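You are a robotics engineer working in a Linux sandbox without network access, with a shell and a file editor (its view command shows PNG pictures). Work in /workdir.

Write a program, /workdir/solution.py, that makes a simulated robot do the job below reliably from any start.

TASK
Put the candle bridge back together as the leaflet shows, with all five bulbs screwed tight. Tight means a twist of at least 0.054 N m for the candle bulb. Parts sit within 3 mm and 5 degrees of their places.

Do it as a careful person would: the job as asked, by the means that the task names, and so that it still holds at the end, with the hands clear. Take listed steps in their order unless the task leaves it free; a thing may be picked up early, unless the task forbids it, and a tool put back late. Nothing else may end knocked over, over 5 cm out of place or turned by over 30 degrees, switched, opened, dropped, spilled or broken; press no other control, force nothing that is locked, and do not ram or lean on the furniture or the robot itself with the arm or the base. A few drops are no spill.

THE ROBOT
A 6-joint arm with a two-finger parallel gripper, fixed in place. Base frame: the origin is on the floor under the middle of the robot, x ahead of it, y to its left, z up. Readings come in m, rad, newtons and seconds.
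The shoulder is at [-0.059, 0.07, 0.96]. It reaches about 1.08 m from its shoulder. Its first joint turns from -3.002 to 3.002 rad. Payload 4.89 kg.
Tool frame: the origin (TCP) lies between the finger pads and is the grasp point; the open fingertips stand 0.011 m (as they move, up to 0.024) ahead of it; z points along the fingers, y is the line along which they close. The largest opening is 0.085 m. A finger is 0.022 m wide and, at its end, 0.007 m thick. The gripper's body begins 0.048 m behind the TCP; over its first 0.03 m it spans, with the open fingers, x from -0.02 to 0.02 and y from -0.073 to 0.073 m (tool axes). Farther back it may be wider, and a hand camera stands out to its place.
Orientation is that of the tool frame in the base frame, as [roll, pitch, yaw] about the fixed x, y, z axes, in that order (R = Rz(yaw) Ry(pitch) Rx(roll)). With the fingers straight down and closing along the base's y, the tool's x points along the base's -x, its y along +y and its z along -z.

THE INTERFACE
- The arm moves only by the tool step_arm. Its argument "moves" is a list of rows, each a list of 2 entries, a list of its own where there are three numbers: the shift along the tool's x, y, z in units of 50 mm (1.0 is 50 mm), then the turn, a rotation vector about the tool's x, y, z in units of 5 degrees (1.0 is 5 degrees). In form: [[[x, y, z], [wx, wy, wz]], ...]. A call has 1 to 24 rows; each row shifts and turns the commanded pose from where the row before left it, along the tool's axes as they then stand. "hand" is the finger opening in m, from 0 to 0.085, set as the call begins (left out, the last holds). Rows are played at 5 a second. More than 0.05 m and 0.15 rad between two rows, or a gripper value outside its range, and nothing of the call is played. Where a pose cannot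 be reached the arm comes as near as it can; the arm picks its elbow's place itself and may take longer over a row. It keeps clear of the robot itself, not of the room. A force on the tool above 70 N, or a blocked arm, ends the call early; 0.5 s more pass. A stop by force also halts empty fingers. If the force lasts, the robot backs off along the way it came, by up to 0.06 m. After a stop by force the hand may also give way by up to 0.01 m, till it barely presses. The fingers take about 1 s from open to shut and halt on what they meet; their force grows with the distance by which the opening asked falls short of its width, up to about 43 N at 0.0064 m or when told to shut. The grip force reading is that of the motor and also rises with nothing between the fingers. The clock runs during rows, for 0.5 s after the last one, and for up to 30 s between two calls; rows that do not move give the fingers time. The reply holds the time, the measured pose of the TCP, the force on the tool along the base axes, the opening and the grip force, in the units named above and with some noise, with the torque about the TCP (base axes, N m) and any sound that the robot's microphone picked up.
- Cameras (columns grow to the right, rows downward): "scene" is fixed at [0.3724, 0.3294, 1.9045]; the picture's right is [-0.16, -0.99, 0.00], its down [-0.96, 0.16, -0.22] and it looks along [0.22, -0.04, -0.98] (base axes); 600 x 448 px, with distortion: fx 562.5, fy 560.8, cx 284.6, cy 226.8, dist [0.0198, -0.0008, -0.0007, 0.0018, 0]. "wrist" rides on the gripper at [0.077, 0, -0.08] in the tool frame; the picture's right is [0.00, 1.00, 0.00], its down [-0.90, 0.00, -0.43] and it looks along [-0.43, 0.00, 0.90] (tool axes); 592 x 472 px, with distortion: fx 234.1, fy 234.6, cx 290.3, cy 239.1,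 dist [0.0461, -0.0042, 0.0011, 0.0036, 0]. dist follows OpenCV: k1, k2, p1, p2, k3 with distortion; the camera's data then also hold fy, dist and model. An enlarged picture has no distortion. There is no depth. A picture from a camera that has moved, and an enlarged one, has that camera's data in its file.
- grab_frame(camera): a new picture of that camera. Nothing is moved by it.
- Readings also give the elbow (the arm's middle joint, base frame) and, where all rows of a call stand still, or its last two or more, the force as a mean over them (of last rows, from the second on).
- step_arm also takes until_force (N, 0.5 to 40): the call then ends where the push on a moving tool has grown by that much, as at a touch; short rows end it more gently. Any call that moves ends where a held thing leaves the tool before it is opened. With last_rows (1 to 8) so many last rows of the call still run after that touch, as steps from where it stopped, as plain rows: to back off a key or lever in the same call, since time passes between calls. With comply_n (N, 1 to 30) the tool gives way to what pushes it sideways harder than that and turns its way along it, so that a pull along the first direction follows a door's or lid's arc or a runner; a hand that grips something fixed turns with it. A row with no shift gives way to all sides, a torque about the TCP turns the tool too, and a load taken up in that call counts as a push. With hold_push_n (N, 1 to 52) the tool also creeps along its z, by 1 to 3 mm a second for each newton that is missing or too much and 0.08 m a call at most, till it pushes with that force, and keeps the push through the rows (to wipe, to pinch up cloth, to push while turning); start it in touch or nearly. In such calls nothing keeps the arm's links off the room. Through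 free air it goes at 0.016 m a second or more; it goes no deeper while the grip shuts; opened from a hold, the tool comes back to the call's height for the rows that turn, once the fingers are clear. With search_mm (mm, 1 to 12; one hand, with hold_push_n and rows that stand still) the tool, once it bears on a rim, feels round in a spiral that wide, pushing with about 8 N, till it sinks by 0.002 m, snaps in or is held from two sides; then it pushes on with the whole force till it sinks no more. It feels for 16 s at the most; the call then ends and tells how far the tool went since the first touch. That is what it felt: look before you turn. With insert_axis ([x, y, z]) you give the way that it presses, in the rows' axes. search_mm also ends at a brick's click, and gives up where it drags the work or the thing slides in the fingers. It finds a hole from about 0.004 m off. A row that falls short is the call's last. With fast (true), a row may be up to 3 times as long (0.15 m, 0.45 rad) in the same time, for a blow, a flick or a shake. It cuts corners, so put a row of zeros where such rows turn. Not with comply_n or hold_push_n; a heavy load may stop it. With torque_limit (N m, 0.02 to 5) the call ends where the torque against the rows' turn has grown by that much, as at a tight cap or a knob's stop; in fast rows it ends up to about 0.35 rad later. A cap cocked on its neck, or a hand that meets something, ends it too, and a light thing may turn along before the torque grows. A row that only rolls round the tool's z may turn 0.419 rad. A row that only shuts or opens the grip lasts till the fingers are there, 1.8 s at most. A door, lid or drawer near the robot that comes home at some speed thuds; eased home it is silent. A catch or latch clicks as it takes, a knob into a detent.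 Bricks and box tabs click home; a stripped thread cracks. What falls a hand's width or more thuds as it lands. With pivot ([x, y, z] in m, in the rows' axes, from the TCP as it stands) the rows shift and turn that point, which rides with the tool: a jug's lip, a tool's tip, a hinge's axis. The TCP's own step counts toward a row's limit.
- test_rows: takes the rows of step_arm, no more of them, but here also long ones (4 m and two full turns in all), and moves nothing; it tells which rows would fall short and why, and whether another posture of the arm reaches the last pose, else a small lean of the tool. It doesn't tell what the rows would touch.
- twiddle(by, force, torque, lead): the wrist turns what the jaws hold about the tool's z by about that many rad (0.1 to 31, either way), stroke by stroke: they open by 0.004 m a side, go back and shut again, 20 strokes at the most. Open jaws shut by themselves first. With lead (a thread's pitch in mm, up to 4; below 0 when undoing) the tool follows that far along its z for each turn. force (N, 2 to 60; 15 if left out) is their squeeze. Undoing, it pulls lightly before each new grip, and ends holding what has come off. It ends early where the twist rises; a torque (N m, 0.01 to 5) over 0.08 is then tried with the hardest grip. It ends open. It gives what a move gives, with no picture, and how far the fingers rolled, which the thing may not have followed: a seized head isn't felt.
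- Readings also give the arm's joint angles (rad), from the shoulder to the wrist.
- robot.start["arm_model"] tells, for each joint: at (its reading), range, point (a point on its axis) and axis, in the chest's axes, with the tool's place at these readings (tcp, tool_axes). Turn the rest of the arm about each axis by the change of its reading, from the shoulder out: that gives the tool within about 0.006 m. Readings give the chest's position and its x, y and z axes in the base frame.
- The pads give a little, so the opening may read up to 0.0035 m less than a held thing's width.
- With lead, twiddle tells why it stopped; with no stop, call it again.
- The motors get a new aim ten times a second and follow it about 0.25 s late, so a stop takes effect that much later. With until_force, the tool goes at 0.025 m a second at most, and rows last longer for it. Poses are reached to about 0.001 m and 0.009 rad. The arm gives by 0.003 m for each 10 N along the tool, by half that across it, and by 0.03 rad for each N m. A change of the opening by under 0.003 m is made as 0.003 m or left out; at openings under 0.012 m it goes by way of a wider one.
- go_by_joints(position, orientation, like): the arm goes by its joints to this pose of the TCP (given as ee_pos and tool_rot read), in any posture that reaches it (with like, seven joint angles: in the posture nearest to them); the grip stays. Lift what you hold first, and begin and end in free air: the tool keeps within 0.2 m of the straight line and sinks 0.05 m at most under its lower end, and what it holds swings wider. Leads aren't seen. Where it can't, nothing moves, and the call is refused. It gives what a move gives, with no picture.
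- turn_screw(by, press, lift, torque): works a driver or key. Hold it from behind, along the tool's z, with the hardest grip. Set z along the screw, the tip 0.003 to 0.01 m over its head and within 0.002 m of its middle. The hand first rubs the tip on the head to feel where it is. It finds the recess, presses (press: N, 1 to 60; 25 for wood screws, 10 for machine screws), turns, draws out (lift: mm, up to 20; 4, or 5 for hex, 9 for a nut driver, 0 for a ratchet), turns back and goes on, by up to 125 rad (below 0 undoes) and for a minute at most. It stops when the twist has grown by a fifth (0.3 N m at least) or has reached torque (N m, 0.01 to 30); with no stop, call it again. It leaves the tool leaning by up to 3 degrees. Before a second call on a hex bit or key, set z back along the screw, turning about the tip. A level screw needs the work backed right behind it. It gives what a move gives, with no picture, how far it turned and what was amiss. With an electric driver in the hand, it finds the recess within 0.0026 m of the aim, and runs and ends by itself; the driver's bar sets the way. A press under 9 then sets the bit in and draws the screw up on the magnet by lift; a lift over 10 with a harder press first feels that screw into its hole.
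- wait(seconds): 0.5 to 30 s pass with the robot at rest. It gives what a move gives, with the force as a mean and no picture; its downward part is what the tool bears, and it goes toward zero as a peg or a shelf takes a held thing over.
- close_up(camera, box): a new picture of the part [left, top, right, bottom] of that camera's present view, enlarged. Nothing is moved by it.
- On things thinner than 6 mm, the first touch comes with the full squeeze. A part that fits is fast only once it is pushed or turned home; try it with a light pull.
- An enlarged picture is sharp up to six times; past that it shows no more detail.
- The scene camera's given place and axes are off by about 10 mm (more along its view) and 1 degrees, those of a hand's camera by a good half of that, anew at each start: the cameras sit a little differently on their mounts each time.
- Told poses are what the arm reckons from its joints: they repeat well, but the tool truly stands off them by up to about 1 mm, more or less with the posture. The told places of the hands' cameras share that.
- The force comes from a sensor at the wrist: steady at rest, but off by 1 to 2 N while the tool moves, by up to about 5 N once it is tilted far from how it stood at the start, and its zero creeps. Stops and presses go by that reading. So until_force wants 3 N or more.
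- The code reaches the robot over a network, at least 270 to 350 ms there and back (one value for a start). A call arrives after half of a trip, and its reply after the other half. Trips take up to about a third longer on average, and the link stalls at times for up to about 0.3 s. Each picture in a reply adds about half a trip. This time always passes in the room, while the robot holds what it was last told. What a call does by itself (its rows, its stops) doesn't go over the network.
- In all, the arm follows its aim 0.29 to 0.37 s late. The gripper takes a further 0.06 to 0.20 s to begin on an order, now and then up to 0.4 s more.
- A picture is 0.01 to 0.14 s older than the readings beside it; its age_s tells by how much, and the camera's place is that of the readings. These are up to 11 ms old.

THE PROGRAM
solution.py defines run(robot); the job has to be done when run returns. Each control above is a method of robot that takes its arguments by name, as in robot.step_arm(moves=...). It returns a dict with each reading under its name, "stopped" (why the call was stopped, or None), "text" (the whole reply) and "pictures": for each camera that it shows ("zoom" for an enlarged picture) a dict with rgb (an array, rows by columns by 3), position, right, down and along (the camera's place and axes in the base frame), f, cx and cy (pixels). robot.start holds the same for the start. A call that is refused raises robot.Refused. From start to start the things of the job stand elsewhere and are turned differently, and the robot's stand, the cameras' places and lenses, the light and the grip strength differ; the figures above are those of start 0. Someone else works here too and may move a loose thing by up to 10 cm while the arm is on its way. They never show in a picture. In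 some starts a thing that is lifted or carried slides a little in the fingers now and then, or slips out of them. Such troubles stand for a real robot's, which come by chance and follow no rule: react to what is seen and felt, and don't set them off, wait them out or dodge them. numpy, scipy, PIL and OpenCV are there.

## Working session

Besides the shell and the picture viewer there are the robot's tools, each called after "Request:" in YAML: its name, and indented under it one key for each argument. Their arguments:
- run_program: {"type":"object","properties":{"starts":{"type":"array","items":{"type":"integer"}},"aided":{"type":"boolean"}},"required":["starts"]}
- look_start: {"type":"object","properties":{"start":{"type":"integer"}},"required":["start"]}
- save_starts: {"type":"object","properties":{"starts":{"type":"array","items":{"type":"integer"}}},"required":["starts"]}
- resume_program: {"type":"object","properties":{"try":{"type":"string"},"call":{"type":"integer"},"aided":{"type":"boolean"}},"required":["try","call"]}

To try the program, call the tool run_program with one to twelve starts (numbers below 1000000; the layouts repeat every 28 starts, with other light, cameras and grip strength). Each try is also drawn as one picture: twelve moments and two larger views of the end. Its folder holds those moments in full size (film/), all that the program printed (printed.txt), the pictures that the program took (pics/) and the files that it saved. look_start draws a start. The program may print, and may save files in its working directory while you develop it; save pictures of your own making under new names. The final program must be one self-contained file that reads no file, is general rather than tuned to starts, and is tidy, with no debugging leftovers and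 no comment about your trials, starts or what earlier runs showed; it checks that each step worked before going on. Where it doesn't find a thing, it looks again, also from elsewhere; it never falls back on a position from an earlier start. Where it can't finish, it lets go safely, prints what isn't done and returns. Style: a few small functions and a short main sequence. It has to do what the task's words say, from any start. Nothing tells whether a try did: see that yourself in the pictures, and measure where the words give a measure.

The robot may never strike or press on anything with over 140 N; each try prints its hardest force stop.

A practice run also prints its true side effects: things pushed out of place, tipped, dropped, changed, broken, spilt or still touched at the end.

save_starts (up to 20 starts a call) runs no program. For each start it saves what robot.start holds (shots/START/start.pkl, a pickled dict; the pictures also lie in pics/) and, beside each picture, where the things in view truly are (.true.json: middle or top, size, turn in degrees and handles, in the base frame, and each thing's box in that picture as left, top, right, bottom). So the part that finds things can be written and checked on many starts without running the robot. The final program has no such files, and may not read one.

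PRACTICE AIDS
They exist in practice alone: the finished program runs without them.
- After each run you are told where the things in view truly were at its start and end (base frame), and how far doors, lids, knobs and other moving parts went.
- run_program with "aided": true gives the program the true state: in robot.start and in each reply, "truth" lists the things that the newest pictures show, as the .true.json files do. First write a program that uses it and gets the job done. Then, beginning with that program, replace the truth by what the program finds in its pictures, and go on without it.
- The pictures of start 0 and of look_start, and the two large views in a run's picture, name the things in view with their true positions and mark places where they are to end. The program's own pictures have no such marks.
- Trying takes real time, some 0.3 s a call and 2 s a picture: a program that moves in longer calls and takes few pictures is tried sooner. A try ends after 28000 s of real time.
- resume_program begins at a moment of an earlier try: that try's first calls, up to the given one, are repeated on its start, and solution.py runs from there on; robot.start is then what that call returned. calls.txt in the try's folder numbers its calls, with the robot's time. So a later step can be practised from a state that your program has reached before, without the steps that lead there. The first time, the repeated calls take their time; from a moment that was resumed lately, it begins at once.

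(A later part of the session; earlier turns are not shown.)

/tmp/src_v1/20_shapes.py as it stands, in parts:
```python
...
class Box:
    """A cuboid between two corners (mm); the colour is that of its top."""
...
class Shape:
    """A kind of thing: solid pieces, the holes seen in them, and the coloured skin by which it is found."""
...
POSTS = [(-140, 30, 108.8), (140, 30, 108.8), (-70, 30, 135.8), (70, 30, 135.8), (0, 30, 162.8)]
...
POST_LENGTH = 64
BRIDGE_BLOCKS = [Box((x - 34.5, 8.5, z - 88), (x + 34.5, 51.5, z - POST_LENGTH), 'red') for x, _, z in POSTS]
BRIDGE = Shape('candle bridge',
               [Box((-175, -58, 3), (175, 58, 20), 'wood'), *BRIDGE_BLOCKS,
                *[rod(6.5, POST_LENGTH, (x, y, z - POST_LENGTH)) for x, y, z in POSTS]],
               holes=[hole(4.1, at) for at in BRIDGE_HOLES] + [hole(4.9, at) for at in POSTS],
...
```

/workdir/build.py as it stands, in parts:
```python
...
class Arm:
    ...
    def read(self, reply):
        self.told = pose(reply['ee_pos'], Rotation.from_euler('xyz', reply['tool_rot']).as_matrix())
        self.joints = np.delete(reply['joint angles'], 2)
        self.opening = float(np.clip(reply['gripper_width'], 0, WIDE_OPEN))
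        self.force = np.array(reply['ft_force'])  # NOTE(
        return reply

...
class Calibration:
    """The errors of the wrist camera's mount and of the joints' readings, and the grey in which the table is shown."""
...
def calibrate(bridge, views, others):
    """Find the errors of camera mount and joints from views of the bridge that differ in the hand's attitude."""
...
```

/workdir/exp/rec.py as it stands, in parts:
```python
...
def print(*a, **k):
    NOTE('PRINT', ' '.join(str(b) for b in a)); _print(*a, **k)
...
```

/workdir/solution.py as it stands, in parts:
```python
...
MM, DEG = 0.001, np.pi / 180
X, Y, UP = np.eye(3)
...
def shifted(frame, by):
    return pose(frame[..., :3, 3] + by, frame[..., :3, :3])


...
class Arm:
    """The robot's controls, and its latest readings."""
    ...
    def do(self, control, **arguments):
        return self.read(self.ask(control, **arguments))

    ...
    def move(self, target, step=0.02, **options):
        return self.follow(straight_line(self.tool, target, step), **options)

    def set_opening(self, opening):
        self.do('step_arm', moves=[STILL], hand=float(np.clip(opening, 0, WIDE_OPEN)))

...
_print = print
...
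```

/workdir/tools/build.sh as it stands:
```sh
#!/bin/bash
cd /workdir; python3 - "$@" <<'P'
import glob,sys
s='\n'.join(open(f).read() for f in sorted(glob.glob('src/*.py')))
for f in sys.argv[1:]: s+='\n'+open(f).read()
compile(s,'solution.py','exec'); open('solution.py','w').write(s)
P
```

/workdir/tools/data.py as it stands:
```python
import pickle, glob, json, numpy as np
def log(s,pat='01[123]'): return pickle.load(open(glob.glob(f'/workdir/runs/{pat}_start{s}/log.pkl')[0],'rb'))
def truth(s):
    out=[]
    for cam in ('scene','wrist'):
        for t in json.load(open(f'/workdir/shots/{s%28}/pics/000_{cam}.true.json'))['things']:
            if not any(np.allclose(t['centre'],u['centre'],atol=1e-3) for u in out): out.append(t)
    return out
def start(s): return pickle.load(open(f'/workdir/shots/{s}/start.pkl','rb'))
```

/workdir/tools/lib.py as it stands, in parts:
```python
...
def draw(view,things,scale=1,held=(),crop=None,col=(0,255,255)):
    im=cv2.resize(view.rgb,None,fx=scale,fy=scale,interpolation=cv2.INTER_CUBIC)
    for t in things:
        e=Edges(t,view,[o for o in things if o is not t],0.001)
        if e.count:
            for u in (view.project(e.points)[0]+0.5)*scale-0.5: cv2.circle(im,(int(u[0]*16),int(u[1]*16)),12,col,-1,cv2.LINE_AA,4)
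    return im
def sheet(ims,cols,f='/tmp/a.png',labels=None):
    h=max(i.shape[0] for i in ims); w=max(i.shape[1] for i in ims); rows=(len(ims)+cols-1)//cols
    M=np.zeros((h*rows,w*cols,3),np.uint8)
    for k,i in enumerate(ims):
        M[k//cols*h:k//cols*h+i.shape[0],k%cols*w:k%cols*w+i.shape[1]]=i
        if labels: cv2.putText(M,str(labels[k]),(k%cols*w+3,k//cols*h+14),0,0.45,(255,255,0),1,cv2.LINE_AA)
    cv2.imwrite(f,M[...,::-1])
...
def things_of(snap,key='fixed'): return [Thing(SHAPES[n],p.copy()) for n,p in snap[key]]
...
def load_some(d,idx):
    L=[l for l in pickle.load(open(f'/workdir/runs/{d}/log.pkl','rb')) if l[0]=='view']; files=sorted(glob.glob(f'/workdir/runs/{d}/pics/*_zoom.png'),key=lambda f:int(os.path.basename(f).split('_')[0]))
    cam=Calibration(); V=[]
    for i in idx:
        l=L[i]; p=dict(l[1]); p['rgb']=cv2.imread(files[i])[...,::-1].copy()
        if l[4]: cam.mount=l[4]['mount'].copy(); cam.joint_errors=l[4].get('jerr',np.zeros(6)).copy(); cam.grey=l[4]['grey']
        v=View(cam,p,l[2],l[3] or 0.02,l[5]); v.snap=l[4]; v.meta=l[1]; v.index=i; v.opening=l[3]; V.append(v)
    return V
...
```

```bash
cd /workdir && cat /tmp/c7.py; cat tools/lib.py; cat exp/rec.py; cat tools/sum.sh; cat /tmp/f1.py; ls exp; cat exp/e18.py; cat tools/resume.py
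```

```text
"""recalibrate and look at the consistency of single-view bridge fits"""
exec(open('/workdir/tools/lib.py').read())
def recalibrated(d,idx):
    V=load_some(d,list(range(3,10))+idx); cam=V[0].calibration; old=cam.mount.copy()
    T=things_of(V[0].snap); bridge=T[0]; cam.mount=np.zeros(6); cam.joint_errors=np.zeros(6)
    s=calibrate(bridge,V[:6],[T[4]])
    return V[7:],bridge,s,old,things_of(V[6].snap)[0]
if __name__=='__main__':
  for d in sys.argv[1:]:
    idx=sorted({n[2] for n in notes_of(d) if n[1]=='slid' and n[2]<101})
    V,bridge,s,old,oldbridge=recalibrated(d,idx); cam=V[0].calibration
    print(d,'%.2f'%s,cam.joint_errors*1e3,bridge.middle)
    for mode in 'new','old':
        if mode=='old': cam.mount=old; cam.joint_errors=np.zeros(6); bridge=oldbridge
        R=[]
        for v in V:
            b=Thing(BRIDGE,bridge.pose); fx=v.snap['fixed'][7:]; scr=[Thing(s_.shape,s_.frame(b)) for s_ in [SEATS[k] for k in v.snap['filled']]]+things_of(v.snap,'loose')
            if v.snap['held']: scr.append(Thing(SHAPES[v.snap['held']],v.tool@inverse(v.snap['grip'])))
            s0=refine(Thing(BRIDGE,b.pose),[v],scr,free_pose(1e-7,1e-7),(0.7,))
            s1=refine(b,[v],scr,free_pose(2*MM,0.4*DEG),(3,2,1.5,1,0.7,0.7))
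            marks=carry(b.pose,BRIDGE_MARKS); k=np.argmin(length(marks-v.tool[:3,3]))
            R.append([s0,s1,*(marks[k]-carry(bridge.pose,BRIDGE_MARKS)[k])/MM])
        R=np.array(R); print('  ',mode,'support',np.percentile(R[:,0],[0,50]).round(2),np.percentile(R[:,1],[0,50]).round(2),'mean',R[:,2:].mean(0).round(2),'sd',R[:,2:].std(0).round(2),'max',np.abs(R[:,2:]).max(0).round(1))
import glob, sys, time, pickle, os
exec(compile('\n'.join(open(f).read() for f in sorted(glob.glob('/workdir/src/*.py'))),'/workdir/build.py','exec'))
open('/workdir/build.py','w').write('\n'.join(open(f).read() for f in sorted(glob.glob('/workdir/src/*.py'))))
sys.path.insert(0,'/workdir/tools')
from data import *
np.set_printoptions(suppress=True,linewidth=160,precision=3)
def draw(view,things,scale=1,held=(),crop=None,col=(0,255,255)):
    im=cv2.resize(view.rgb,None,fx=scale,fy=scale,interpolation=cv2.INTER_CUBIC)
    for t in things:
        e=Edges(t,view,[o for o in things if o is not t],0.001)
        if e.count:
            for u in (view.project(e.points)[0]+0.5)*scale-0.5: cv2.circle(im,(int(u[0]*16),int(u[1]*16)),12,col,-1,cv2.LINE_AA,4)
    return im
def sheet(ims,cols,f='/tmp/a.png',labels=None):
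    h=max(i.shape[0] for i in ims); w=max(i.shape[1] for i in ims); rows=(len(ims)+cols-1)//cols
    M=np.zeros((h*rows,w*cols,3),np.uint8)
    for k,i in enumerate(ims):
        M[k//cols*h:k//cols*h+i.shape[0],k%cols*w:k%cols*w+i.shape[1]]=i
        if labels: cv2.putText(M,str(labels[k]),(k%cols*w+3,k//cols*h+14),0,0.45,(255,255,0),1,cv2.LINE_AA)
    cv2.imwrite(f,M[...,::-1])
def oldviews(L,cam,tag='tile'):
    return [View(cam,l['pic'],pose(l['p'],l['R']),l['w']) for l in L if l['tag']==tag or tag is None]
def fulls(L,cam):
    F=[]
    for l in L:
        if l['tag']=='full':
            p=dict(l['pic']); K=np.array([[p['f'],0,p['cx']],[0,p['fy'],p['cy']],[0,0,1]]); K2=K.copy(); K2[0,0]=K2[1,1]=p['f']=p['f']*1.06
            p['rgb']=cv2.undistort(p['rgb'],K,np.array(p['dist']),None,K2); F.append(View(cam,p,pose(l['p'],l['R']),0.085))
    return F
def ortho(v,T,x0,x1,y0,y1,r,z=0):
    g=np.stack(np.meshgrid(np.arange(x0,x1,r),np.arange(y1,y0,-r),[z]),-1)[:,:,0]*MM
    uv=v.project(carry(T,g))[0].astype(np.float32); return cv2.remap(v.rgb,uv,None,cv2.INTER_LINEAR),cv2.remap(v.free,uv,None,cv2.INTER_LINEAR)
def ticks(o,x0,x1,y0,y1,r,step=100):
    for x in range(int(np.ceil(x0/step))*step,int(x1),step): u=int((x-x0)/r); cv2.line(o,(u,0),(u,8),(0,255,255)); cv2.putText(o,str(x),(u+2,18),0,0.35,(255,255,0))
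    for y in range(int(np.ceil(y0/step))*step,int(y1),step): u=int((y1-y)/r); cv2.line(o,(0,u),(8,u),(0,255,255)); cv2.putText(o,str(y),(10,u+4),0,0.35,(255,255,0))
    return o
SHAPES={s.name:s for s in (RING,SLEEVE,BULB,FIR,TOADSTOOL,BRIDGE,PEG_BOARD,HOLE_BOARD,VALVE_RACK,LEAFLET,TABLE,SURROUNDINGS)}
def load(d,cam=None):
    """views (with .snap) and end snapshot of a run folder"""
    L=pickle.load(open(f'/workdir/runs/{d}/log.pkl','rb')); files=sorted(glob.glob(f'/workdir/runs/{d}/pics/*_zoom.png'),key=lambda f:int(os.path.basename(f).split('_')[0]))
    cam=cam or Calibration(); V=[]
    for l,f in zip([l for l in L if l[0]=='view'],files):
        p=dict(l[1]); p['rgb']=cv2.imread(f)[...,::-1].copy(); v=View(cam,p,l[2],l[3],*l[5:6]); v.snap=l[4]; v.meta=l[1]; V.append(v)
    end=L[-1][1]
    if end: cam.mount=end['mount'].copy(); cam.grey=end['grey']
    return V,end
def things_of(snap,key='fixed'): return [Thing(SHAPES[n],p.copy()) for n,p in snap[key]]
def classes(v):
    im=np.zeros(v.rgb.shape,np.float32)
    for n,c in (('brass',(255,160,0)),('cream',(0,200,255)),('white',(255,255,255)),('green',(0,255,0)),('red',(255,0,0))):
        im+=np.maximum(v.colour(n),0)[...,None]*np.array(c)
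    return np.uint8(np.clip(im,0,255))
def recal(d):
    V,end=load(d); s=V[3].snap; V[0].calibration.mount=s['mount'].copy(); T=things_of(s); bridge=T[0]; before=bridge.pose
    calibrate(bridge,V[3:9],[T[4]])
    for t in T[1:5]: t.pose=bridge.pose@inverse(before)@t.pose; settle(t,V[:9],T[:5])
    f=T[3].pose@TABLE_FROM_RACK; f[2,3]=bridge.pose[2,3]; T[5].pose=T[6].pose=f
    return V,T
def recal(d):
    V,end=load(d); s=V[3].snap; V[0].calibration.mount=s['mount'].copy(); T=things_of(s); bridge=T[0]; before=bridge.pose
    calibrate(bridge,V[3:9],[T[4]])
    for t in T[1:5]: t.pose=bridge.pose@inverse(before)@t.pose
    settle(T[4],V[:9],T[:1]); T[1:4]=[settle_either_way(b.shape,b.pose,V[:9],[T[0],T[4]])[1] for b in T[1:4]]
    if carry(inverse(T[3].pose),bridge.middle)[0]>0: T[3].pose=T[3].pose@pose(axes=turn(np.pi*UP))
    f=T[3].pose@TABLE_FROM_RACK; f[2,3]=bridge.pose[2,3]; T[5].pose=T[6].pose=f
    return V,T
def report(st,dbg,found,all=True):
    tr=truth(st)
    for p,m1,m2,sh,gap,m in dbg:
        c=[t for t in tr if t['name']==p.shape.name]; e=min(c,key=lambda t:length(t['centre']-p.middle)) if c else None
        d=(p.middle-e['centre'])*1e3 if e else None; near=e and length(d)<25; tilt=angle(p.axis,UP)/DEG
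        if not all and p in found and max(m1,m2)>0.85 and (not near or (length(d)<4 and (abs(tilt-e['tilt'])<7 or abs(180-tilt-e['tilt'])<7 and p.shape is SLEEVE))): continue
        if not all and p not in found and max(m1,m2)<0.55 and not near: continue
        print('%s %-13s %.2f %.2f sh %5.2f gap %4.1f m %4.1f tilt %3.0f'%('+' if p in found else '-',p.shape.name,m1,m2,sh,gap*1e3,m,tilt), ('err %s tilt %d'%(np.round(d,1),e['tilt'])) if near else np.round(p.middle,3))
def close_sets(sts=(0,9,1,21),run='017'):
    """(start, part, its four close views, others)"""
    out=[]
    for st in sts:
        V,end=load(f'{run}_start{st}'); T=things_of(end); L=things_of(end,'loose')
        for k,p in enumerate(L):
            C=V[15+4*k:19+4*k]; out.append((st,p,C,T[:6]+[q for q in L if q is not p]))
    return out
def notes_of(d): return [l for l in pickle.load(open(f'/workdir/runs/{d}/log.pkl','rb')) if l[0]=='note']
def load_some(d,idx):
    L=[l for l in pickle.load(open(f'/workdir/runs/{d}/log.pkl','rb')) if l[0]=='view']; files=sorted(glob.glob(f'/workdir/runs/{d}/pics/*_zoom.png'),key=lambda f:int(os.path.basename(f).split('_')[0]))
    cam=Calibration(); V=[]
    for i in idx:
        l=L[i]; p=dict(l[1]); p['rgb']=cv2.imread(files[i])[...,::-1].copy()
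        if l[4]: cam.mount=l[4]['mount'].copy(); cam.joint_errors=l[4].get('jerr',np.zeros(6)).copy(); cam.grey=l[4]['grey']
        v=View(cam,p,l[2],l[3] or 0.02,l[5]); v.snap=l[4]; v.meta=l[1]; v.index=i; v.opening=l[3]; V.append(v)
    return V
def noted(d,i):
    out=[]
    for n in notes_of(d):
        if n[2]==i and n[1] in('held','bridge','sits','pre'): out.append(Thing(SHAPES[n[3][0][0]],n[3][0][1]))
        if n[2] in(i,i+1) and n[1]=='inspect': out+=[Thing(SHAPES[a],b) for a,b in n[3][1]]
    return out
def show(d,idx,cols=3,size=440,f='/tmp/a.png',marks=True):
    ims=[]
    for v in load_some(d,idx):
        im=draw(v,noted(d,v.index) if marks else [],2,held=[]) ; 
        if marks and v.snap and v.snap['held']: im=draw(v,T:=noted(d,v.index),2,held=[t for t in T if t.shape is not BRIDGE])
        ims.append(cv2.resize(im,(size,int(size*im.shape[0]/im.shape[1])),interpolation=cv2.INTER_AREA))
    sheet(ims,cols,f,list(idx))
def NOTE(*a): pass
def topview(things,centre,half=0.12,px=440,tools=(),opening=0.02):
    im=np.full((px,px,3),60,np.uint8); f=lambda p:np.int32(np.column_stack([px/2-(p[:,1]-centre[1])*px/2/half,px/2-(p[:,0]-centre[0])*px/2/half])*16)
    cols=dict(wood=(170,130,80),red=(170,40,40))
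    P=[(carry(t.pose,p.hull),t,p) for t in things if t.shape not in(TABLE,SURROUNDINGS) for p in t.shape.pieces]
    for h,t,p in sorted(P,key=lambda a:a[0][:,2].max()):
        c={RING:(220,180,40),SLEEVE:(240,230,190),BULB:(255,255,255),FIR:(30,140,50),TOADSTOOL:(255,60,60)}.get(t.shape) or cols.get(p.colour,(120,120,160))
        H=cv2.convexHull(f(h)); cv2.fillConvexPoly(im,H,c,cv2.LINE_AA,4); cv2.polylines(im,[H],True,(0,0,0),1,cv2.LINE_AA,4)
        if t.shape is BULB: cv2.circle(im,tuple(f(t.pose[None,:3,3])[0]),40,(200,150,0),-1,cv2.LINE_AA,4)
    for T in tools:
        B=hand_boxes(opening)
        for b in B[:4]: cv2.polylines(im,[cv2.convexHull(f(carry(T,b)))],True,(0,255,255),1,cv2.LINE_AA,4)
    return im


# ---- development recorder
import pickle, time, traceback
LOG = []; NOTES = []; CALLS = [0]; T0 = time.time()
np.set_printoptions(suppress=True, precision=2, linewidth=200)
_vi = View.__init__
def _init(self, camera, picture, tool, opening, distance):
    _vi(self, camera, picture, tool, opening, distance)
    self.index = sum(1 for l in LOG if l[0] == 'view')
    LOG.append(('view', {k: v for k, v in picture.items() if k != 'rgb'}, tool, opening, snapshot(), distance))
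View.__init__ = _init
JOB = [None]
def snapshot():
    j = JOB[0]
    if j is None or j.table is None: return None
    d = lambda t: (t.shape.name, t.pose.copy())
    return dict(mount=j.arm.calibration.mount.copy(), jerr=j.arm.calibration.joint_errors.copy(), grey=j.arm.calibration.grey, fixed=[d(t) for t in [j.bridge, *j.boards, j.leaflet, *j.furniture, *j.seated(j.bridge)]], loose=[d(t) for t in j.loose],
                held=j.held and j.held.name, grip=j.grip.copy(), joints=j.arm.joints, filled=[SEATS.index(s) for s in j.filled], failed=list(j.failed), calls=CALLS[0])
def _plain(a):
    if isinstance(a, Thing): return (a.shape.name, a.pose.copy())
    if isinstance(a, Grasp): return dict(a._asdict())
    if isinstance(a, Seat): return str(a)
    if isinstance(a, list): return [_plain(b) for b in a]
    return a
def _text(a):
    if isinstance(a, Thing): return '<%s %s t%d>' % (a.shape.name.split()[-1], np.round(a.middle * 1e3).astype(int), angle(a.axis, UP) / DEG + .5)
    if isinstance(a, Grasp): return 'cost %.1f tilt %d/%d w %.1f+%.1f' % (a.cost, tilt(a.frame @ a.grip) / DEG + .5, tilt(a.grip) / DEG + .5, a.width * 1e3, (a.opening - a.width) * 500)
    if isinstance(a, list): return '[' + ' '.join(_text(b) for b in a) + ']'
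    if isinstance(a, float): return '%.2f' % a
    if isinstance(a, np.ndarray): return '(' + ' '.join('%.2f' % v for v in a.ravel()) + ')'
    if isinstance(a, str): return a.split('; the commanded')[0].replace('the force on the tool changed by as much as was asked', 'FORCE')[:160]
    return str(a)
def NOTE(tag, *args):
    n = sum(1 for l in LOG if l[0] == 'view') - 1
    LOG.append(('note', tag, n, [_plain(a) for a in args]))
    with open('notes.txt', 'a') as f: f.write('v%d c%d %s %s\n' % (n, CALLS[0], tag, ' '.join(_text(a) for a in args)))
_print = print
def print(*a, **k):
    NOTE('PRINT', ' '.join(str(b) for b in a)); _print(*a, **k)
class _Counted:
    def __init__(self, robot): self._r = robot
    def __getattr__(self, name):
        a = getattr(self._r, name)
        if name in ('start', 'Refused'): return a
        def call(**k):
            CALLS[0] += 1
            r = a(**k)
            for line in r['text'].split('\n'):
                if any(w in line for w in ('leant', 'thud', 'crack', 'click', 'sound', 'heard')): NOTE('TEXT', line)
            return r
        return call
_ji = Job.__init__
def _jinit(self, robot):
    _ji(self, robot); JOB[0] = self
Job.__init__ = _jinit
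def dump():
    LOG.append(('end', snapshot())); pickle.dump(LOG, open('log.pkl', 'wb'))
def recorded(main):
    def run(robot):
        try: main(_Counted(robot))
        except Exception: NOTE('CRASH', traceback.format_exc()); traceback.print_exc()
        dump(); _print('real %.0f cpu %.0f calls %d' % (time.time() - T0, time.process_time(), CALLS[0]))
    return run
run = recorded(run)
#!/bin/bash
# summary of a batch: tools/sum.sh RUN
cd /workdir; for d in runs/$1_start*; do echo "== $d $(grep -c ' insert ' $d/notes.txt) ins $(grep -c ' feel ' $d/notes.txt) feel $(grep -c ' aside ' $d/notes.txt) aside $(grep -c ' survey ' $d/notes.txt) surveys"; grep -E " (PRINT|CRASH|sweep|TEXT|touch|drag) " $d/notes.txt | cut -c1-${2:-170}; done
exec(open('/workdir/tools/lib.py').read())
ims=[]
for i in 108,110,112:
    v=load_some('036_start77',[i])[0]; v.mask(hand_boxes(v.opening)[:4],0.5*MM)
    g0=load_some('036_start77',[108])[0].snap['grip']
    part=Thing(BULB,v.tool@inverse(g0)); a=Thing(BULB,part.pose)
    s=[fit_part(a,[v],[],np.diag([1.5*MM,0.3*MM,1.5*MM,0.4*DEG,4*DEG,0.4*DEG])@in_axes(v.tool)) for _ in range(3)]
    print(i,s,turn_between(part.pose@g0,a.pose@g0)/DEG,(a.middle-part.middle)@v.tool[:3,:3]/MM)
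    ims+=[draw(v,[part],2)[:,330:850],draw(v,[a],2)[:,330:850]] if i<112 else []
sheet([cv2.resize(i,None,fx=0.75,fy=0.75,interpolation=cv2.INTER_AREA) for i in ims],4)
base.py
e1.py
e10.py
e11.py
e12.py
e13.py
e14.py
e15.py
e16.py
e17.py
e18.py
e2.py
e3.py
e4.py
e5.py
e6.py
e7.py
e8.py
e9.py
kin.py
rec.py
state.py
def main(robot):
    job = Job(robot); arm = job.arm
    job.find_fixtures(); job.locate_table()
    look = arm.look; out = []
    def several(points=None):
        t0 = arm.tool.copy(); V = [look(points) for _ in range(2)]
        arm.do('wait', seconds=1); t1 = arm.tool.copy(); V.append(look(points))
        out.append((t0, t1, [v.index for v in V]))
        g = [np.float32(cv2.cvtColor(v.rgb, cv2.COLOR_RGB2GRAY)) for v in V]
        w = cv2.createHanningWindow(g[0].shape[::-1], cv2.CV_32F)
        _print((t1 - t0)[:3, 3] / MM, turn_between(t0, t1) * 1e3, '|', [np.round(cv2.phaseCorrelate(g[0], x, w)[0], 2) for x in g[1:]], [turn_between(V[0].told, v.told) * 1e3 for v in V[1:]], [v.centre - V[0].centre for v in V[1:]])
        return V[0]
    arm.look = several
    job.bridge_views([(0.33, 10), (0.28, 40), (0.4, 40), (0.28, 40), (0.33, 25), (0.28, 40)])
run = main
"""resume.py DIR VIEW [DIR VIEW ...]: writes exp/state.py; the state is chosen at run time by the tool's place"""
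exec(open('/workdir/tools/lib.py').read())
import json,base64
S=[]
for d,i in zip(sys.argv[1::2],map(int,sys.argv[2::2])):
    L=pickle.load(open(f'/workdir/runs/{d}/log.pkl','rb')); V=[l for l in L if l[0]=='view']
    snap=V[i+1][4] if i+1<len(V) else L[-1][1]
    lens=json.load(open(f'/workdir/runs/{d}/pics/000_wrist.json')); lens={k:lens[k] for k in('f','cx','cy','dist')}; lens['shape']=cv2.imread(f'/workdir/runs/{d}/pics/000_wrist.png').shape
    now=V[i][4]
    state=dict(snap,held=now['held'],filled=now['filled'],failed=now['failed'],lens=lens,cot=inverse(V[i][2])@camera_pose(V[i][1]),tool=V[i][2])
    S.append(state); print(d,'call',now['calls'])
js=json.dumps(S,default=lambda a:a.tolist())
open('/workdir/exp/state.py','w').write('''
import json
STATES = json.loads(%r)
def _arm_init(self, robot):
    self.robot = robot; self.read(robot.start)
    self.state = s = min(STATES, key=lambda s: length(np.array(s['tool'])[:3, 3] - self.told[:3, 3]))
    self.lens = dict(s['lens'], rgb=np.zeros(s['lens']['shape'])); self.calibration = Calibration(); self.calibration.mount = np.array(s['mount']); self.calibration.grey = np.array(s['grey']); self.calibration.joint_errors = np.array(s.get('jerr', [0] * 6)); self.camera_on_tool = np.array(s['cot'])
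Arm.__init__ = _arm_init
def _bearings(self):
    s = self.arm.state; SH = {q.name: q for q in (RING,SLEEVE,BULB,FIR,TOADSTOOL,BRIDGE,PEG_BOARD,HOLE_BOARD,VALVE_RACK,LEAFLET,TABLE,SURROUNDINGS)}
    T = [Thing(SH[n], np.array(p)) for n, p in s['fixed']]
    self.bridge, self.boards, self.leaflet, self.table, self.furniture = T[0], T[1:4], T[4], T[5], T[5:7]
    self.loose = [Thing(SH[n], np.array(p)) for n, p in s['loose']]
    self.filled = [ALL_SEATS[k] for k in s['filled']]; self.finished = list(self.filled)
    self.held = s['held'] and SH[s['held']]; self.grip = np.array(s['grip'])
ALL_SEATS = list(SEATS)
Workplace.get_bearings = _bearings
'''%js)
```

```bash
cd /workdir && ls runs | tail -30; time python3 /tmp/c7.py 036_start58 032_start11 036_start77 036_start73
```

```text
028_start42
028_start43
028_start45
028_start46
029_start47
029_start50
029_start52
029_start53
029_start54
029_start55
030_start17
030_start21
030_start23
030_start6
031_start11
031_start16
031_start17
031_start20
032_start11
032_start16
032_start17
032_start7
033_start17
034_start11
035_start17
036_start58
036_start73
036_start76
036_start77
037_start58
036_start58 0.81 [-0.    -2.426 -1.752 -1.587  6.589  0.   ] [0.691 0.177 0.824]
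   new support [0.57 0.76] [0.68 0.81] mean [ 0.28 -0.24 -0.06] sd [0.26 0.35 0.34] max [0.9 0.9 1.1]
   old support [0.28 0.55] [0.59 0.77] mean [ 0.73 -0.75  0.35] sd [1.09 0.55 0.53] max [3.2 1.7 1.7]
032_start11 0.83 [-0.     1.296  0.4    1.492 -2.985 -0.   ] [0.491 0.245 0.821]
   new support [0.32 0.72] [0.61 0.76] mean [-0.08 -0.1   0.13] sd [0.98 0.46 0.26] max [2.2 1.4 0.7]
   old support [0.2 0.5] [0.61 0.75] mean [-0.16 -0.06 -0.25] sd [0.96 0.57 0.38] max [2.  1.2 1.2]
036_start77 0.80 [ 0.    -0.31  -0.238  0.172  0.592 -0.   ] [0.555 0.23  0.823]
   new support [0.32 0.67] [0.61 0.77] mean [ 0.52  0.34 -0.11] sd [0.47 0.42 0.43] max [1.5 1.3 1. ]
   old support [0.24 0.64] [0.6  0.78] mean [ 0.63  0.26 -0.15] sd [0.66 0.5  0.4 ] max [1.9 1.3 0.8]
036_start73 0.83 [-0.    -0.065  0.35   1.113 -1.361  0.   ] [0.755 0.23  0.822]
   new support [0.47 0.78] [0.71 0.8 ] mean [-0.26  0.03  0.31] sd [0.31 0.27 0.55] max [1.2 0.7 1.7]
   old support [0.43 0.79] [0.68 0.8 ] mean [-0.08  0.11  0.33] sd [0.36 0.31 0.53] max [0.8 0.8 1.5]
real	0m24.862s
user	0m29.550s
sys	0m0.375s
```

```bash
cd /workdir && cat > /tmp/b1.py <<'E'
exec(open('/workdir/tools/lib.py').read())
d=sys.argv[1]
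V=load_some(d,list(range(3,10))); cam=V[0].calibration
T=things_of(V[0].snap); bridge=T[0]; cam.mount=np.zeros(6); cam.joint_errors=np.zeros(6)
print(calibrate(bridge,V[:6],[T[4]]))
sheet([draw(v,[bridge],1.5) for v in [V[i] for i in eval(sys.argv[2])]],2)
E
python3 /tmp/b1.py 036_start73 "[1,3]"
```

```text
0.8252454737878273
```

View /tmp/a.png

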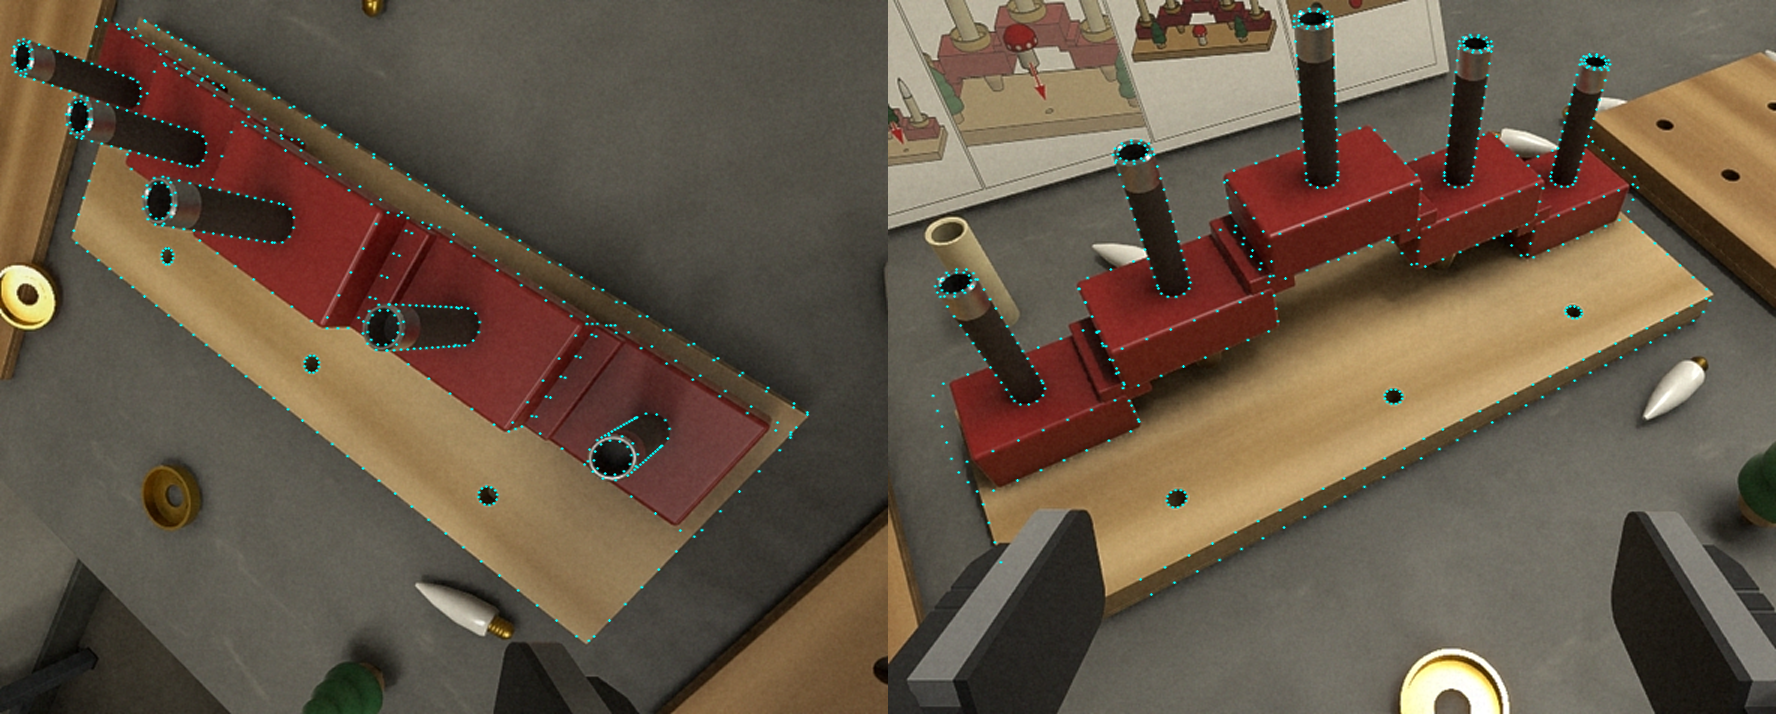

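```bash
cd /workdir && python3 - <<'E'
p='src/20_shapes.py'; s=open(p).read()
s=s.replace("""BRIDGE_BLOCKS = [Box((x - 34.5, 8.5, z - 88), (x + 34.5, 51.5, z - POST_LENGTH), 'red') for x, _, z in POSTS]
BRIDGE = Shape('candle bridge',
               [Box((-175, -58, 3), (175, 58, 20), 'wood'), *BRIDGE_BLOCKS,
""","""BRIDGE_BLOCKS = [Box((max(x - 34.5, -167), 8.5, z - 88), (min(x + 34.5, 167), 51.5, z - POST_LENGTH), 'red') for x, _, z in POSTS]
BRIDGE = Shape('candle bridge',
               [Box((-175, -58, 3), (175, 58, 20), 'wood'), *BRIDGE_BLOCKS,
                *[Box((x - 9.5, 9, z - 11), (x + 9.5, 51, z), 'red') for x, z in ((-105, 51.8), (-35, 78.8), (35, 78.8), (105, 51.8))],
""")
open(p,'w').write(s)
E
python3 /tmp/b1.py 036_start73 "[3,5]"; python3 /tmp/c7.py 036_start58 032_start11 036_start77 036_start73 | grep -v old
```

```text
0.8467564564268866
036_start58 0.82 [ 0.    -2.41  -1.756 -1.631  6.615 -0.   ] [0.691 0.177 0.824]
   new support [0.6  0.81] [0.76 0.84] mean [ 0.18 -0.2   0.08] sd [0.22 0.39 0.37] max [0.6 0.8 1.2]
032_start11 0.85 [ 0.     1.329  0.425  1.48  -3.004 -0.   ] [0.49  0.245 0.821]
   new support [0.41 0.75] [0.69 0.8 ] mean [-0.15 -0.08  0.22] sd [1.03 0.49 0.3 ] max [2.3 1.5 0.8]
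036_start77 0.82 [ 0.    -0.29  -0.214  0.171  0.582  0.   ] [0.555 0.23  0.823]
   new support [0.38 0.71] [0.71 0.79] mean [ 0.46  0.37 -0.07] sd [0.44 0.42 0.33] max [1.4 1.2 0.8]
036_start73 0.85 [ 0.    -0.104  0.424  1.075 -1.352 -0.   ] [0.755 0.23  0.822]
   new support [0.5  0.82] [0.73 0.88] mean [-0.28 -0.03  0.36] sd [0.38 0.32 0.44] max [1.4 0.9 1.6]
```

View /tmp/a.png

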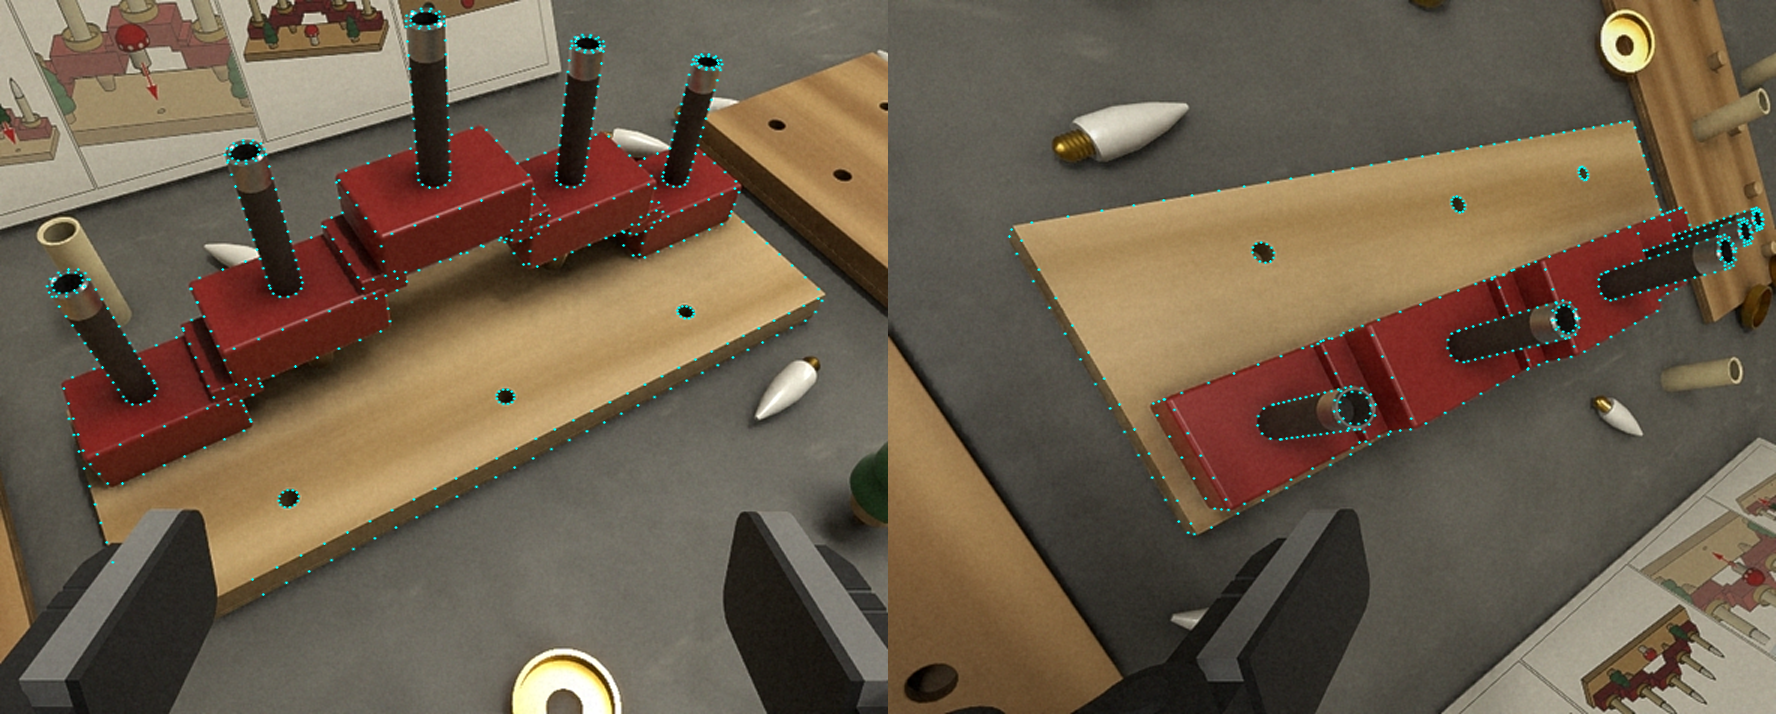

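```bash
cd /workdir && for d in runs/032_* runs/036_*; do echo "== $d"; awk '/ held <bulb/{h=$0} / insert /{ if ($0 ~ / 8\.00 /) print } / feel /{print} / twiddle /{printf "%s\n", $0}' $d/notes.txt | cut -c1-190 | grep -v twiddle; done
```

```text
== runs/032_start11
v79 c222 insert stopped in row 8: FORCE 2.10 8.00 (-0.02 -0.15) (0.80 1.50 -0.70)
v79 c223 feel None 4.20 (-3.62 2.75) (-0.70 4.70 6.50)
v87 c250 insert stopped in row 9: FORCE 4.45 8.00 (-0.29 -0.26) (-1.30 0.80 -3.10)
v98 c289 insert stopped in row 9: FORCE 4.17 8.00 (0.17 0.51) (1.10 0.10 1.50)
v111 c339 insert stopped in row 9: FORCE 4.03 8.00 (-0.31 -0.60) (-0.40 0.10 -1.20)
v122 c379 insert stopped in row 9: FORCE 3.95 8.00 (0.29 0.04) (-1.40 0.80 -2.50)
v136 c424 feel stopped in row 1: it sank and bears again, or is held from two sides 10.79 (-2.74 4.00) (1.10 1.70 1.40)
== runs/032_start16
v80 c223 insert stopped in row 10: FORCE 3.87 8.00 (-0.23 0.01) (-4.40 0.80 -0.20)
v88 c249 insert stopped in row 9: FORCE 2.81 8.00 (-0.10 -0.30) (-2.40 -0.40 1.70)
v88 c250 feel stopped in row 1: it sank and bears again, or is held from two sides 3.71 (-0.50 -2.20) (-4.50 -1.80 2.70)
v101 c304 insert stopped in row 10: FORCE 4.26 8.00 (-0.61 -0.11) (-0.10 0.50 0.50)
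v129 c383 insert stopped in row 9: FORCE 4.55 8.00 (-0.79 0.22) (-4.50 0.90 -0.10)
v140 c426 insert stopped in row 9: FORCE 4.82 8.00 (-0.20 0.23) (-1.10 0.20 2.70)
v148 c453 insert None 7.65 8.00 (-0.13 0.19) (-2.60 -0.60 1.00)
== runs/032_start17
v39 c105 feel stopped in row 1: it sank and bears again, or is held from two sides 61.45 (-1.35 -5.43) (1.00 -0.10 -0.10)
== runs/032_start7
v93 c263 insert stopped in row 10: FORCE 4.52 8.00 (-0.14 0.46) (-0.60 1.20 2.00)
v101 c289 insert stopped in row 10: FORCE 4.31 8.00 (-0.74 0.02) (0.50 1.40 2.00)
v109 c317 insert stopped in row 9: FORCE 3.91 8.00 (-0.03 -0.23) (1.20 1.50 2.80)
v117 c343 insert stopped in row 10: FORCE 4.13 8.00 (-0.29 0.28) (1.60 1.10 1.90)
v125 c369 insert stopped in row 10: FORCE 4.31 8.00 (-0.54 -0.21) (1.80 1.20 1.30)
v133 c395 insert None 8.76 8.00 (0.37 0.26) (0.50 -0.10 1.10)
v139 c412 insert None 7.95 8.00 (0.80 0.04) (-0.30 -0.10 1.20)
v145 c430 feel stopped in row 1: it sank and bears again, or is held from two sides 12.11 (-0.32 -1.07) (0.10 0.50 2.00)
== runs/036_start58
v92 c252 insert stopped in row 9: FORCE 4.03 8.00 (-0.18 -0.33) (-0.40 -0.20 1.50)
v100 c278 insert stopped in row 7: FORCE -2.29 8.00 (-0.24 -0.15) (0.20 -2.10 0.50)
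v100 c279 feel stopped in row 1: it sank and bears again, or is held from two sides 2.81 (3.26 -2.15) (0.20 -2.40 0.00)
v102 c284 insert stopped in row 7: FORCE -2.45 8.00 (0.07 -0.27) (-0.40 -1.40 0.80)
v102 c285 feel stopped in row 1: it sank and bears again, or is held from two sides 2.65 (3.77 -1.77) (0.80 -1.80 -0.30)
v104 c290 insert stopped in row 7: FORCE -2.27 8.00 (0.37 -0.38) (0.00 -2.30 0.90)
v104 c291 feel stopped in row 1: it sank and bears again, or is held from two sides 2.93 (1.47 -3.78) (3.00 -1.00 -0.60)
v121 c334 insert None 9.50 8.00 (-2.13 -1.31) (-1.60 4.20 2.60)
== runs/036_start73
v88 c252 insert stopped in row 10: FORCE 4.52 8.00 (0.20 0.78) (1.00 -2.40 1.50)
v99 c292 insert stopped in row 10: FORCE 3.75 8.00 (-0.52 -0.35) (3.30 -4.20 0.60)
v110 c332 insert stopped in row 10: FORCE 4.97 8.00 (-0.18 0.05) (-2.70 -0.50 0.80)
v121 c374 insert stopped in row 10: FORCE 4.40 8.00 (-0.59 0.52) (0.80 -1.10 -0.30)
v132 c413 insert stopped in row 9: FORCE 3.17 8.00 (0.22 -0.05) (2.60 -3.90 0.90)
v132 c414 feel stopped in row 1: it sank and bears again, or is held from two sides 3.17 (0.52 -0.55) (0.00 -5.20 0.50)
v140 c440 insert None 8.03 8.00 (0.09 -0.01) (-1.20 -1.30 0.00)
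v146 c457 insert None 8.00 8.00 (0.00 -0.02) (-0.40 -1.50 0.10)
== runs/036_start76
v83 c235 insert stopped in row 9: FORCE 4.20 8.00 (-0.02 -0.75) (2.90 -1.60 0.60)
v91 c260 insert stopped in row 10: FORCE 3.95 8.00 (-0.13 0.08) (0.10 -0.90 3.90)
v102 c305 insert stopped in row 10: FORCE 4.42 8.00 (0.10 -0.38) (1.90 -0.30 1.20)
v130 c382 insert stopped in row 9: FORCE 4.01 8.00 (0.01 0.23) (2.00 -1.90 2.40)
v143 c433 insert stopped in row 9: FORCE 4.04 8.00 (-0.42 0.76) (0.20 0.40 2.90)
v151 c461 insert None 8.58 8.00 (0.05 0.09) (1.70 -1.00 0.50)
== runs/036_start77
v79 c217 insert stopped in row 10: FORCE 4.46 8.00 (0.22 0.15) (0.40 0.90 0.50)
v87 c245 insert stopped in row 9: FORCE 4.33 8.00 (0.16 -0.39) (2.90 2.10 1.80)
v98 c285 insert stopped in row 9: FORCE 3.60 8.00 (-0.03 -0.19) (-0.80 0.30 0.80)
v111 c329 insert stopped in row 8: FORCE 0.30 8.00 (0.33 -0.86) (0.80 0.60 1.20)
v111 c330 feel stopped in row 1: it sank and bears again, or is held from two sides 9.09 (1.73 -6.66) (1.30 0.00 1.20)
v113 c335 insert stopped in row 8: FORCE 0.52 8.00 (-0.11 -0.21) (1.00 0.20 0.90)
v113 c336 feel stopped in row 1: it sank and bears again, or is held from two sides 9.02 (-1.41 -6.91) (1.00 0.00 1.50)
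v115 c341 insert stopped in row 8: FORCE 0.26 8.00 (0.06 -0.65) (0.90 0.50 1.60)
v115 c342 feel stopped in row 1: it sank and bears again, or is held from two sides 8.96 (0.26 -6.55) (0.90 0.50 1.20)
v117 c347 insert stopped in row 8: FORCE 0.36 8.00 (0.25 0.32) (1.30 0.40 1.10)
v117 c348 feel stopped in row 1: it sank and bears again, or is held from two sides 9.16 (2.35 -6.68) (0.80 0.70 1.00)
v122 c368 insert stopped in row 9: FORCE 3.93 8.00 (0.21 -0.08) (2.00 1.50 1.40)
v130 c395 insert stopped in row 10: FORCE 3.88 8.00 (-0.24 -0.40) (-1.50 1.50 2.20)
v138 c421 insert None 8.17 8.00 (-0.09 0.34) (-0.80 0.10 0.10)
```

```bash
cd /workdir && grep -n -A14 "insert.* 8.00" runs/036_start58/notes.txt | cut -c1-230 | tail -60; grep " twiddle " runs/036_start73/notes.txt | cut -c1-220
```

```text
132:v92 c252 insert stopped in row 9: FORCE 4.03 8.00 (-0.18 -0.33) (-0.40 -0.20 1.50)
133-v93 c255 slid (0.68 0.65 0.52) (0.07 1.12 0.00)
134-v93 c255 bridge <bridge [690 180 821] t0>
135-v93 c255 sits <bulb [726 319 869] t0> 0.91 (0.41 -0.31 6.46) 0.31
136-v94 c257 slid (0.66 0.69 0.60) (-0.69 -0.72 0.00)
137-v94 c257 bridge <bridge [689 180 822] t0>
138-v94 c259 twiddle None 18.33 875.40
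139-v94 c260 twiddle the twist at the wrist rose to the torque asked for 0.16 875.40
140-v94 c261 twiddle the twist at the wrist rose to the torque asked for 0.02 875.40
141-v95 c264 slid (0.73) (0.09 -0.12 0.00)
142-v95 c264 bridge <bridge [689 180 822] t0>
143-v95 c264 sits <bulb [725 318 864] t1> 1.04 (0.63 -0.33 0.91) 0.61
144-v97 c268 inspect <bulb [852 -40 746] t89> [<toadstool [829   8 768] t1> <bulb [851 -42 747] t89>] []
145-v97 c268 plan cost 2.1 tilt 29/60 w 15.2+5.0
146-v98 c270 pre <bulb [850 -42 747] t89> 0.96 (-0.31 0.06 0.00)
--
151:v100 c278 insert stopped in row 7: FORCE -2.29 8.00 (-0.24 -0.15) (0.20 -2.10 0.50)
152-v100 c279 feel stopped in row 1: it sank and bears again, or is held from two sides 2.81 (3.26 -2.15) (0.20 -2.40 0.00)
153-v101 c282 held <bulb [715  40 895] t1> 0.89 (-0.28 0.05 0.30) 1.30
154-v102 c283 slid (0.50 0.48 0.42) (-0.53 1.49 0.00)
155-v102 c283 bridge <bridge [691 182 822] t0>
156:v102 c284 insert stopped in row 7: FORCE -2.45 8.00 (0.07 -0.27) (-0.40 -1.40 0.80)
157-v102 c285 feel stopped in row 1: it sank and bears again, or is held from two sides 2.65 (3.77 -1.77) (0.80 -1.80 -0.30)
158-v103 c288 held <bulb [714  41 895] t2> 0.89 (-0.02 0.04 0.07) 1.38
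159-v104 c289 slid (0.46 0.47 0.40) (0.48 2.38 0.00)
160-v104 c289 bridge <bridge [691 184 822] t0>
161:v104 c290 insert stopped in row 7: FORCE -2.27 8.00 (0.37 -0.38) (0.00 -2.30 0.90)
162-v104 c291 feel stopped in row 1: it sank and bears again, or is held from two sides 2.93 (1.47 -3.78) (3.00 -1.00 -0.60)
163-v105 c294 held <bulb [715  42 895] t5> 0.66 (-0.32 -0.02 0.68) 5.05
164-v106 c295 slid (0.24 0.28 0.22) (2.46 3.69 0.00)
165-v106 c295 PRINT candle bulb at +140 mm: the bridge is not where it was
166-v106 c297 PRINT candle bulb at +140 mm: stopped in row 13: the held thing left the tool
167-v106 c298 PRINT candle bulb at +140 mm: the candle bulb has slipped out of the fingers
168-v112 c310 large candle bridge 0.58 0.32
169-v114 c314 hole <bulb [542 245 864] t3> 0.09 0.53
170-v114 c314 survey False [<tree [ 843 -143  776] t1> <toadstool [826   9 767] t0> <bulb [605  23 745] t90> <bulb [ 689 -198  746] t90> <bulb [ 496 -165  746] t90> <bulb [542 245 864] t3>]
171-v116 c318 inspect <bulb [605  23 745] t90> [<bulb [603  21 746] t90>] []
172-v116 c318 plan cost 3.2 tilt 40/50 w 15.2+5.0
173-v117 c321 pre <bulb [603  20 746] t90> 0.98 (0.57 -0.70 0.00)
174-v117 c323 grip None 0.58 15.20 15.20 (0.90 -1.20 2.80)
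175-v118 c328 held <bulb [544 243 896] t1> 0.88 (0.76 0.15 -1.64) 1.09
--
181:v121 c334 insert None 9.50 8.00 (-2.13 -1.31) (-1.60 4.20 2.60)
182-v122 c337 held <bulb [540 252 895] t0> 0.96 (-0.09 -0.00 0.05) 0.73
183-v123 c338 slid (0.21 0.19 0.14) (5.02 0.69 0.00)
184-v123 c338 PRINT candle bulb at +140 mm: the bridge is not where it was
185-v123 c341 aside <bulb [682 129 749] t75> stopped in row 9: FORCE (-0.16 -0.06 1.65) (0.10 -1.10 -0.20)
186-v135 c367 large candle bridge 0.68 0.48
187-v137 c371 hole <bulb [532 245 868] t4> 0.23 0.48
188-v137 c371 survey True [<tree [518  66 777] t0> <tree [ 843 -141  776] t0> <toadstool [828   8 765] t2> <bulb [685 131 745] t91> <bulb [ 690 -196  745] t90> <bulb [ 498 -165  744] t81> <bulb [532 245 868] t4>]
189-v139 c375 inspect <bulb [685 131 745] t91> [<bulb [689 132 747] t90>] []
190-v139 c375 plan cost 3.1 tilt 40/50 w 15.2+5.0
191-v140 c377 pre <bulb [688 129 747] t90> 0.97 (-0.44 -2.35 0.00)
192-v140 c379 grip None 0.46 14.70 15.20 (0.00 -1.90 -0.90)
193-v141 c383 held <bulb [530 249 905] t33> 0.91 (-5.06 0.19 -8.98) 33.16
194-v142 c384 slid (0.14 0.32 0.36) (2.67 -5.63 0.00)
195-v142 c384 bridge <bridge [632 344 822] t0>
v90 c259 twiddle None 18.33 875.20
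v90 c260 twiddle the twist at the wrist rose to the torque asked for 0.33 875.40
v90 c261 twiddle the twist at the wrist rose to the torque asked for 0.02 875.30
v101 c299 twiddle the twist at the wrist rose to the torque asked for 18.85 876.90
v101 c300 twiddle the twist at the wrist rose to the torque asked for 0.10 876.90
v112 c339 twiddle None 16.06 902.40
v112 c340 twiddle the twist at the wrist rose to the torque asked for 2.34 902.00
v112 c341 twiddle the twist at the wrist rose to the torque asked for 0.10 902.20
v123 c381 twiddle the twist at the wrist rose to the torque asked for 18.83 902.90
v123 c382 twiddle the twist at the wrist rose to the torque asked for 0.02 903.00
v134 c421 twiddle None 18.68 928.90
v134 c422 twiddle the twist at the wrist rose to the torque asked for 0.14 929.10
v134 c423 twiddle the twist at the wrist rose to the torque asked for 0.02 929.20
```

```bash
cd /workdir && ls runs/036_start58; sed -n 272,297p runs/036_start58/calls.txt | cut -c1-260
```

```text
calls.txt
film
film.png
log.pkl
notes.txt
pics
printed.txt
solution.py
272 817.1 s step_arm
273 819.1 s step_arm
274 823.3 s step_arm
275 828.6 s step_arm
276 828.9 s close_up
277 829.4 s close_up
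278 832.1 s step_arm
279 841.7 s step_arm
280 844.2 s step_arm
281 845.8 s step_arm
282 846.1 s close_up
283 846.6 s close_up
284 849.3 s step_arm
285 861.2 s step_arm
286 863.8 s step_arm
287 865.4 s step_arm
288 865.7 s close_up
289 866.1 s close_up
290 868.9 s step_arm
291 880.1 s step_arm
292 882.6 s step_arm
293 884.1 s step_arm
294 884.4 s close_up
295 886.1 s close_up
296 891.1 s step_arm
297 894.7 s step_arm
```

```bash
cd /workdir && cat > exp/e19.py <<'E'
def main(robot):
    arm = Arm.__new__(Arm); arm.robot = robot; arm.calibration = Calibration(); arm.read(robot.start)
    _print(robot.start['text'])
    t0 = arm.tool
    for h in [0, 1, 2, 4, 6, 8, 12, 16, 8, 4, 0, -1]:
        s = arm.move(shifted(t0, h * MM * UP), until_force=20); f = arm.force
        r = arm.do('wait', seconds=1)
        _print(h, s, (arm.tool - t0)[:3, 3] / MM, f, arm.force, r['ft_torque'])
    arm.set_opening(0.03); arm.do('wait', seconds=1); _print('open', arm.force)
run = main
E
cat tools/build.sh >/dev/null; cat > /tmp/recm.py <<'E'
E
tools/build.sh exp/e19.py; sed -i 's/^def main(robot):/_print = print\nnp.set_printoptions(suppress=True, precision=2)\ndef main(robot):/' solution.py; tail -16 solution.py
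```

```text
        job.stand_back()
    undone = [str(seat) for seat in SEATS if seat not in job.finished]
    print('not done: ' + ', '.join(undone) if undone else 'the candle bridge is together and its bulbs are tight')

_print = print
np.set_printoptions(suppress=True, precision=2)
def main(robot):
    arm = Arm.__new__(Arm); arm.robot = robot; arm.calibration = Calibration(); arm.read(robot.start)
    _print(robot.start['text'])
    t0 = arm.tool
    for h in [0, 1, 2, 4, 6, 8, 12, 16, 8, 4, 0, -1]:
        s = arm.move(shifted(t0, h * MM * UP), until_force=20); f = arm.force
        r = arm.do('wait', seconds=1)
        _print(h, s, (arm.tool - t0)[:3, 3] / MM, f, arm.force, r['ft_torque'])
    arm.set_opening(0.03); arm.do('wait', seconds=1); _print('open', arm.force)
run = main
```

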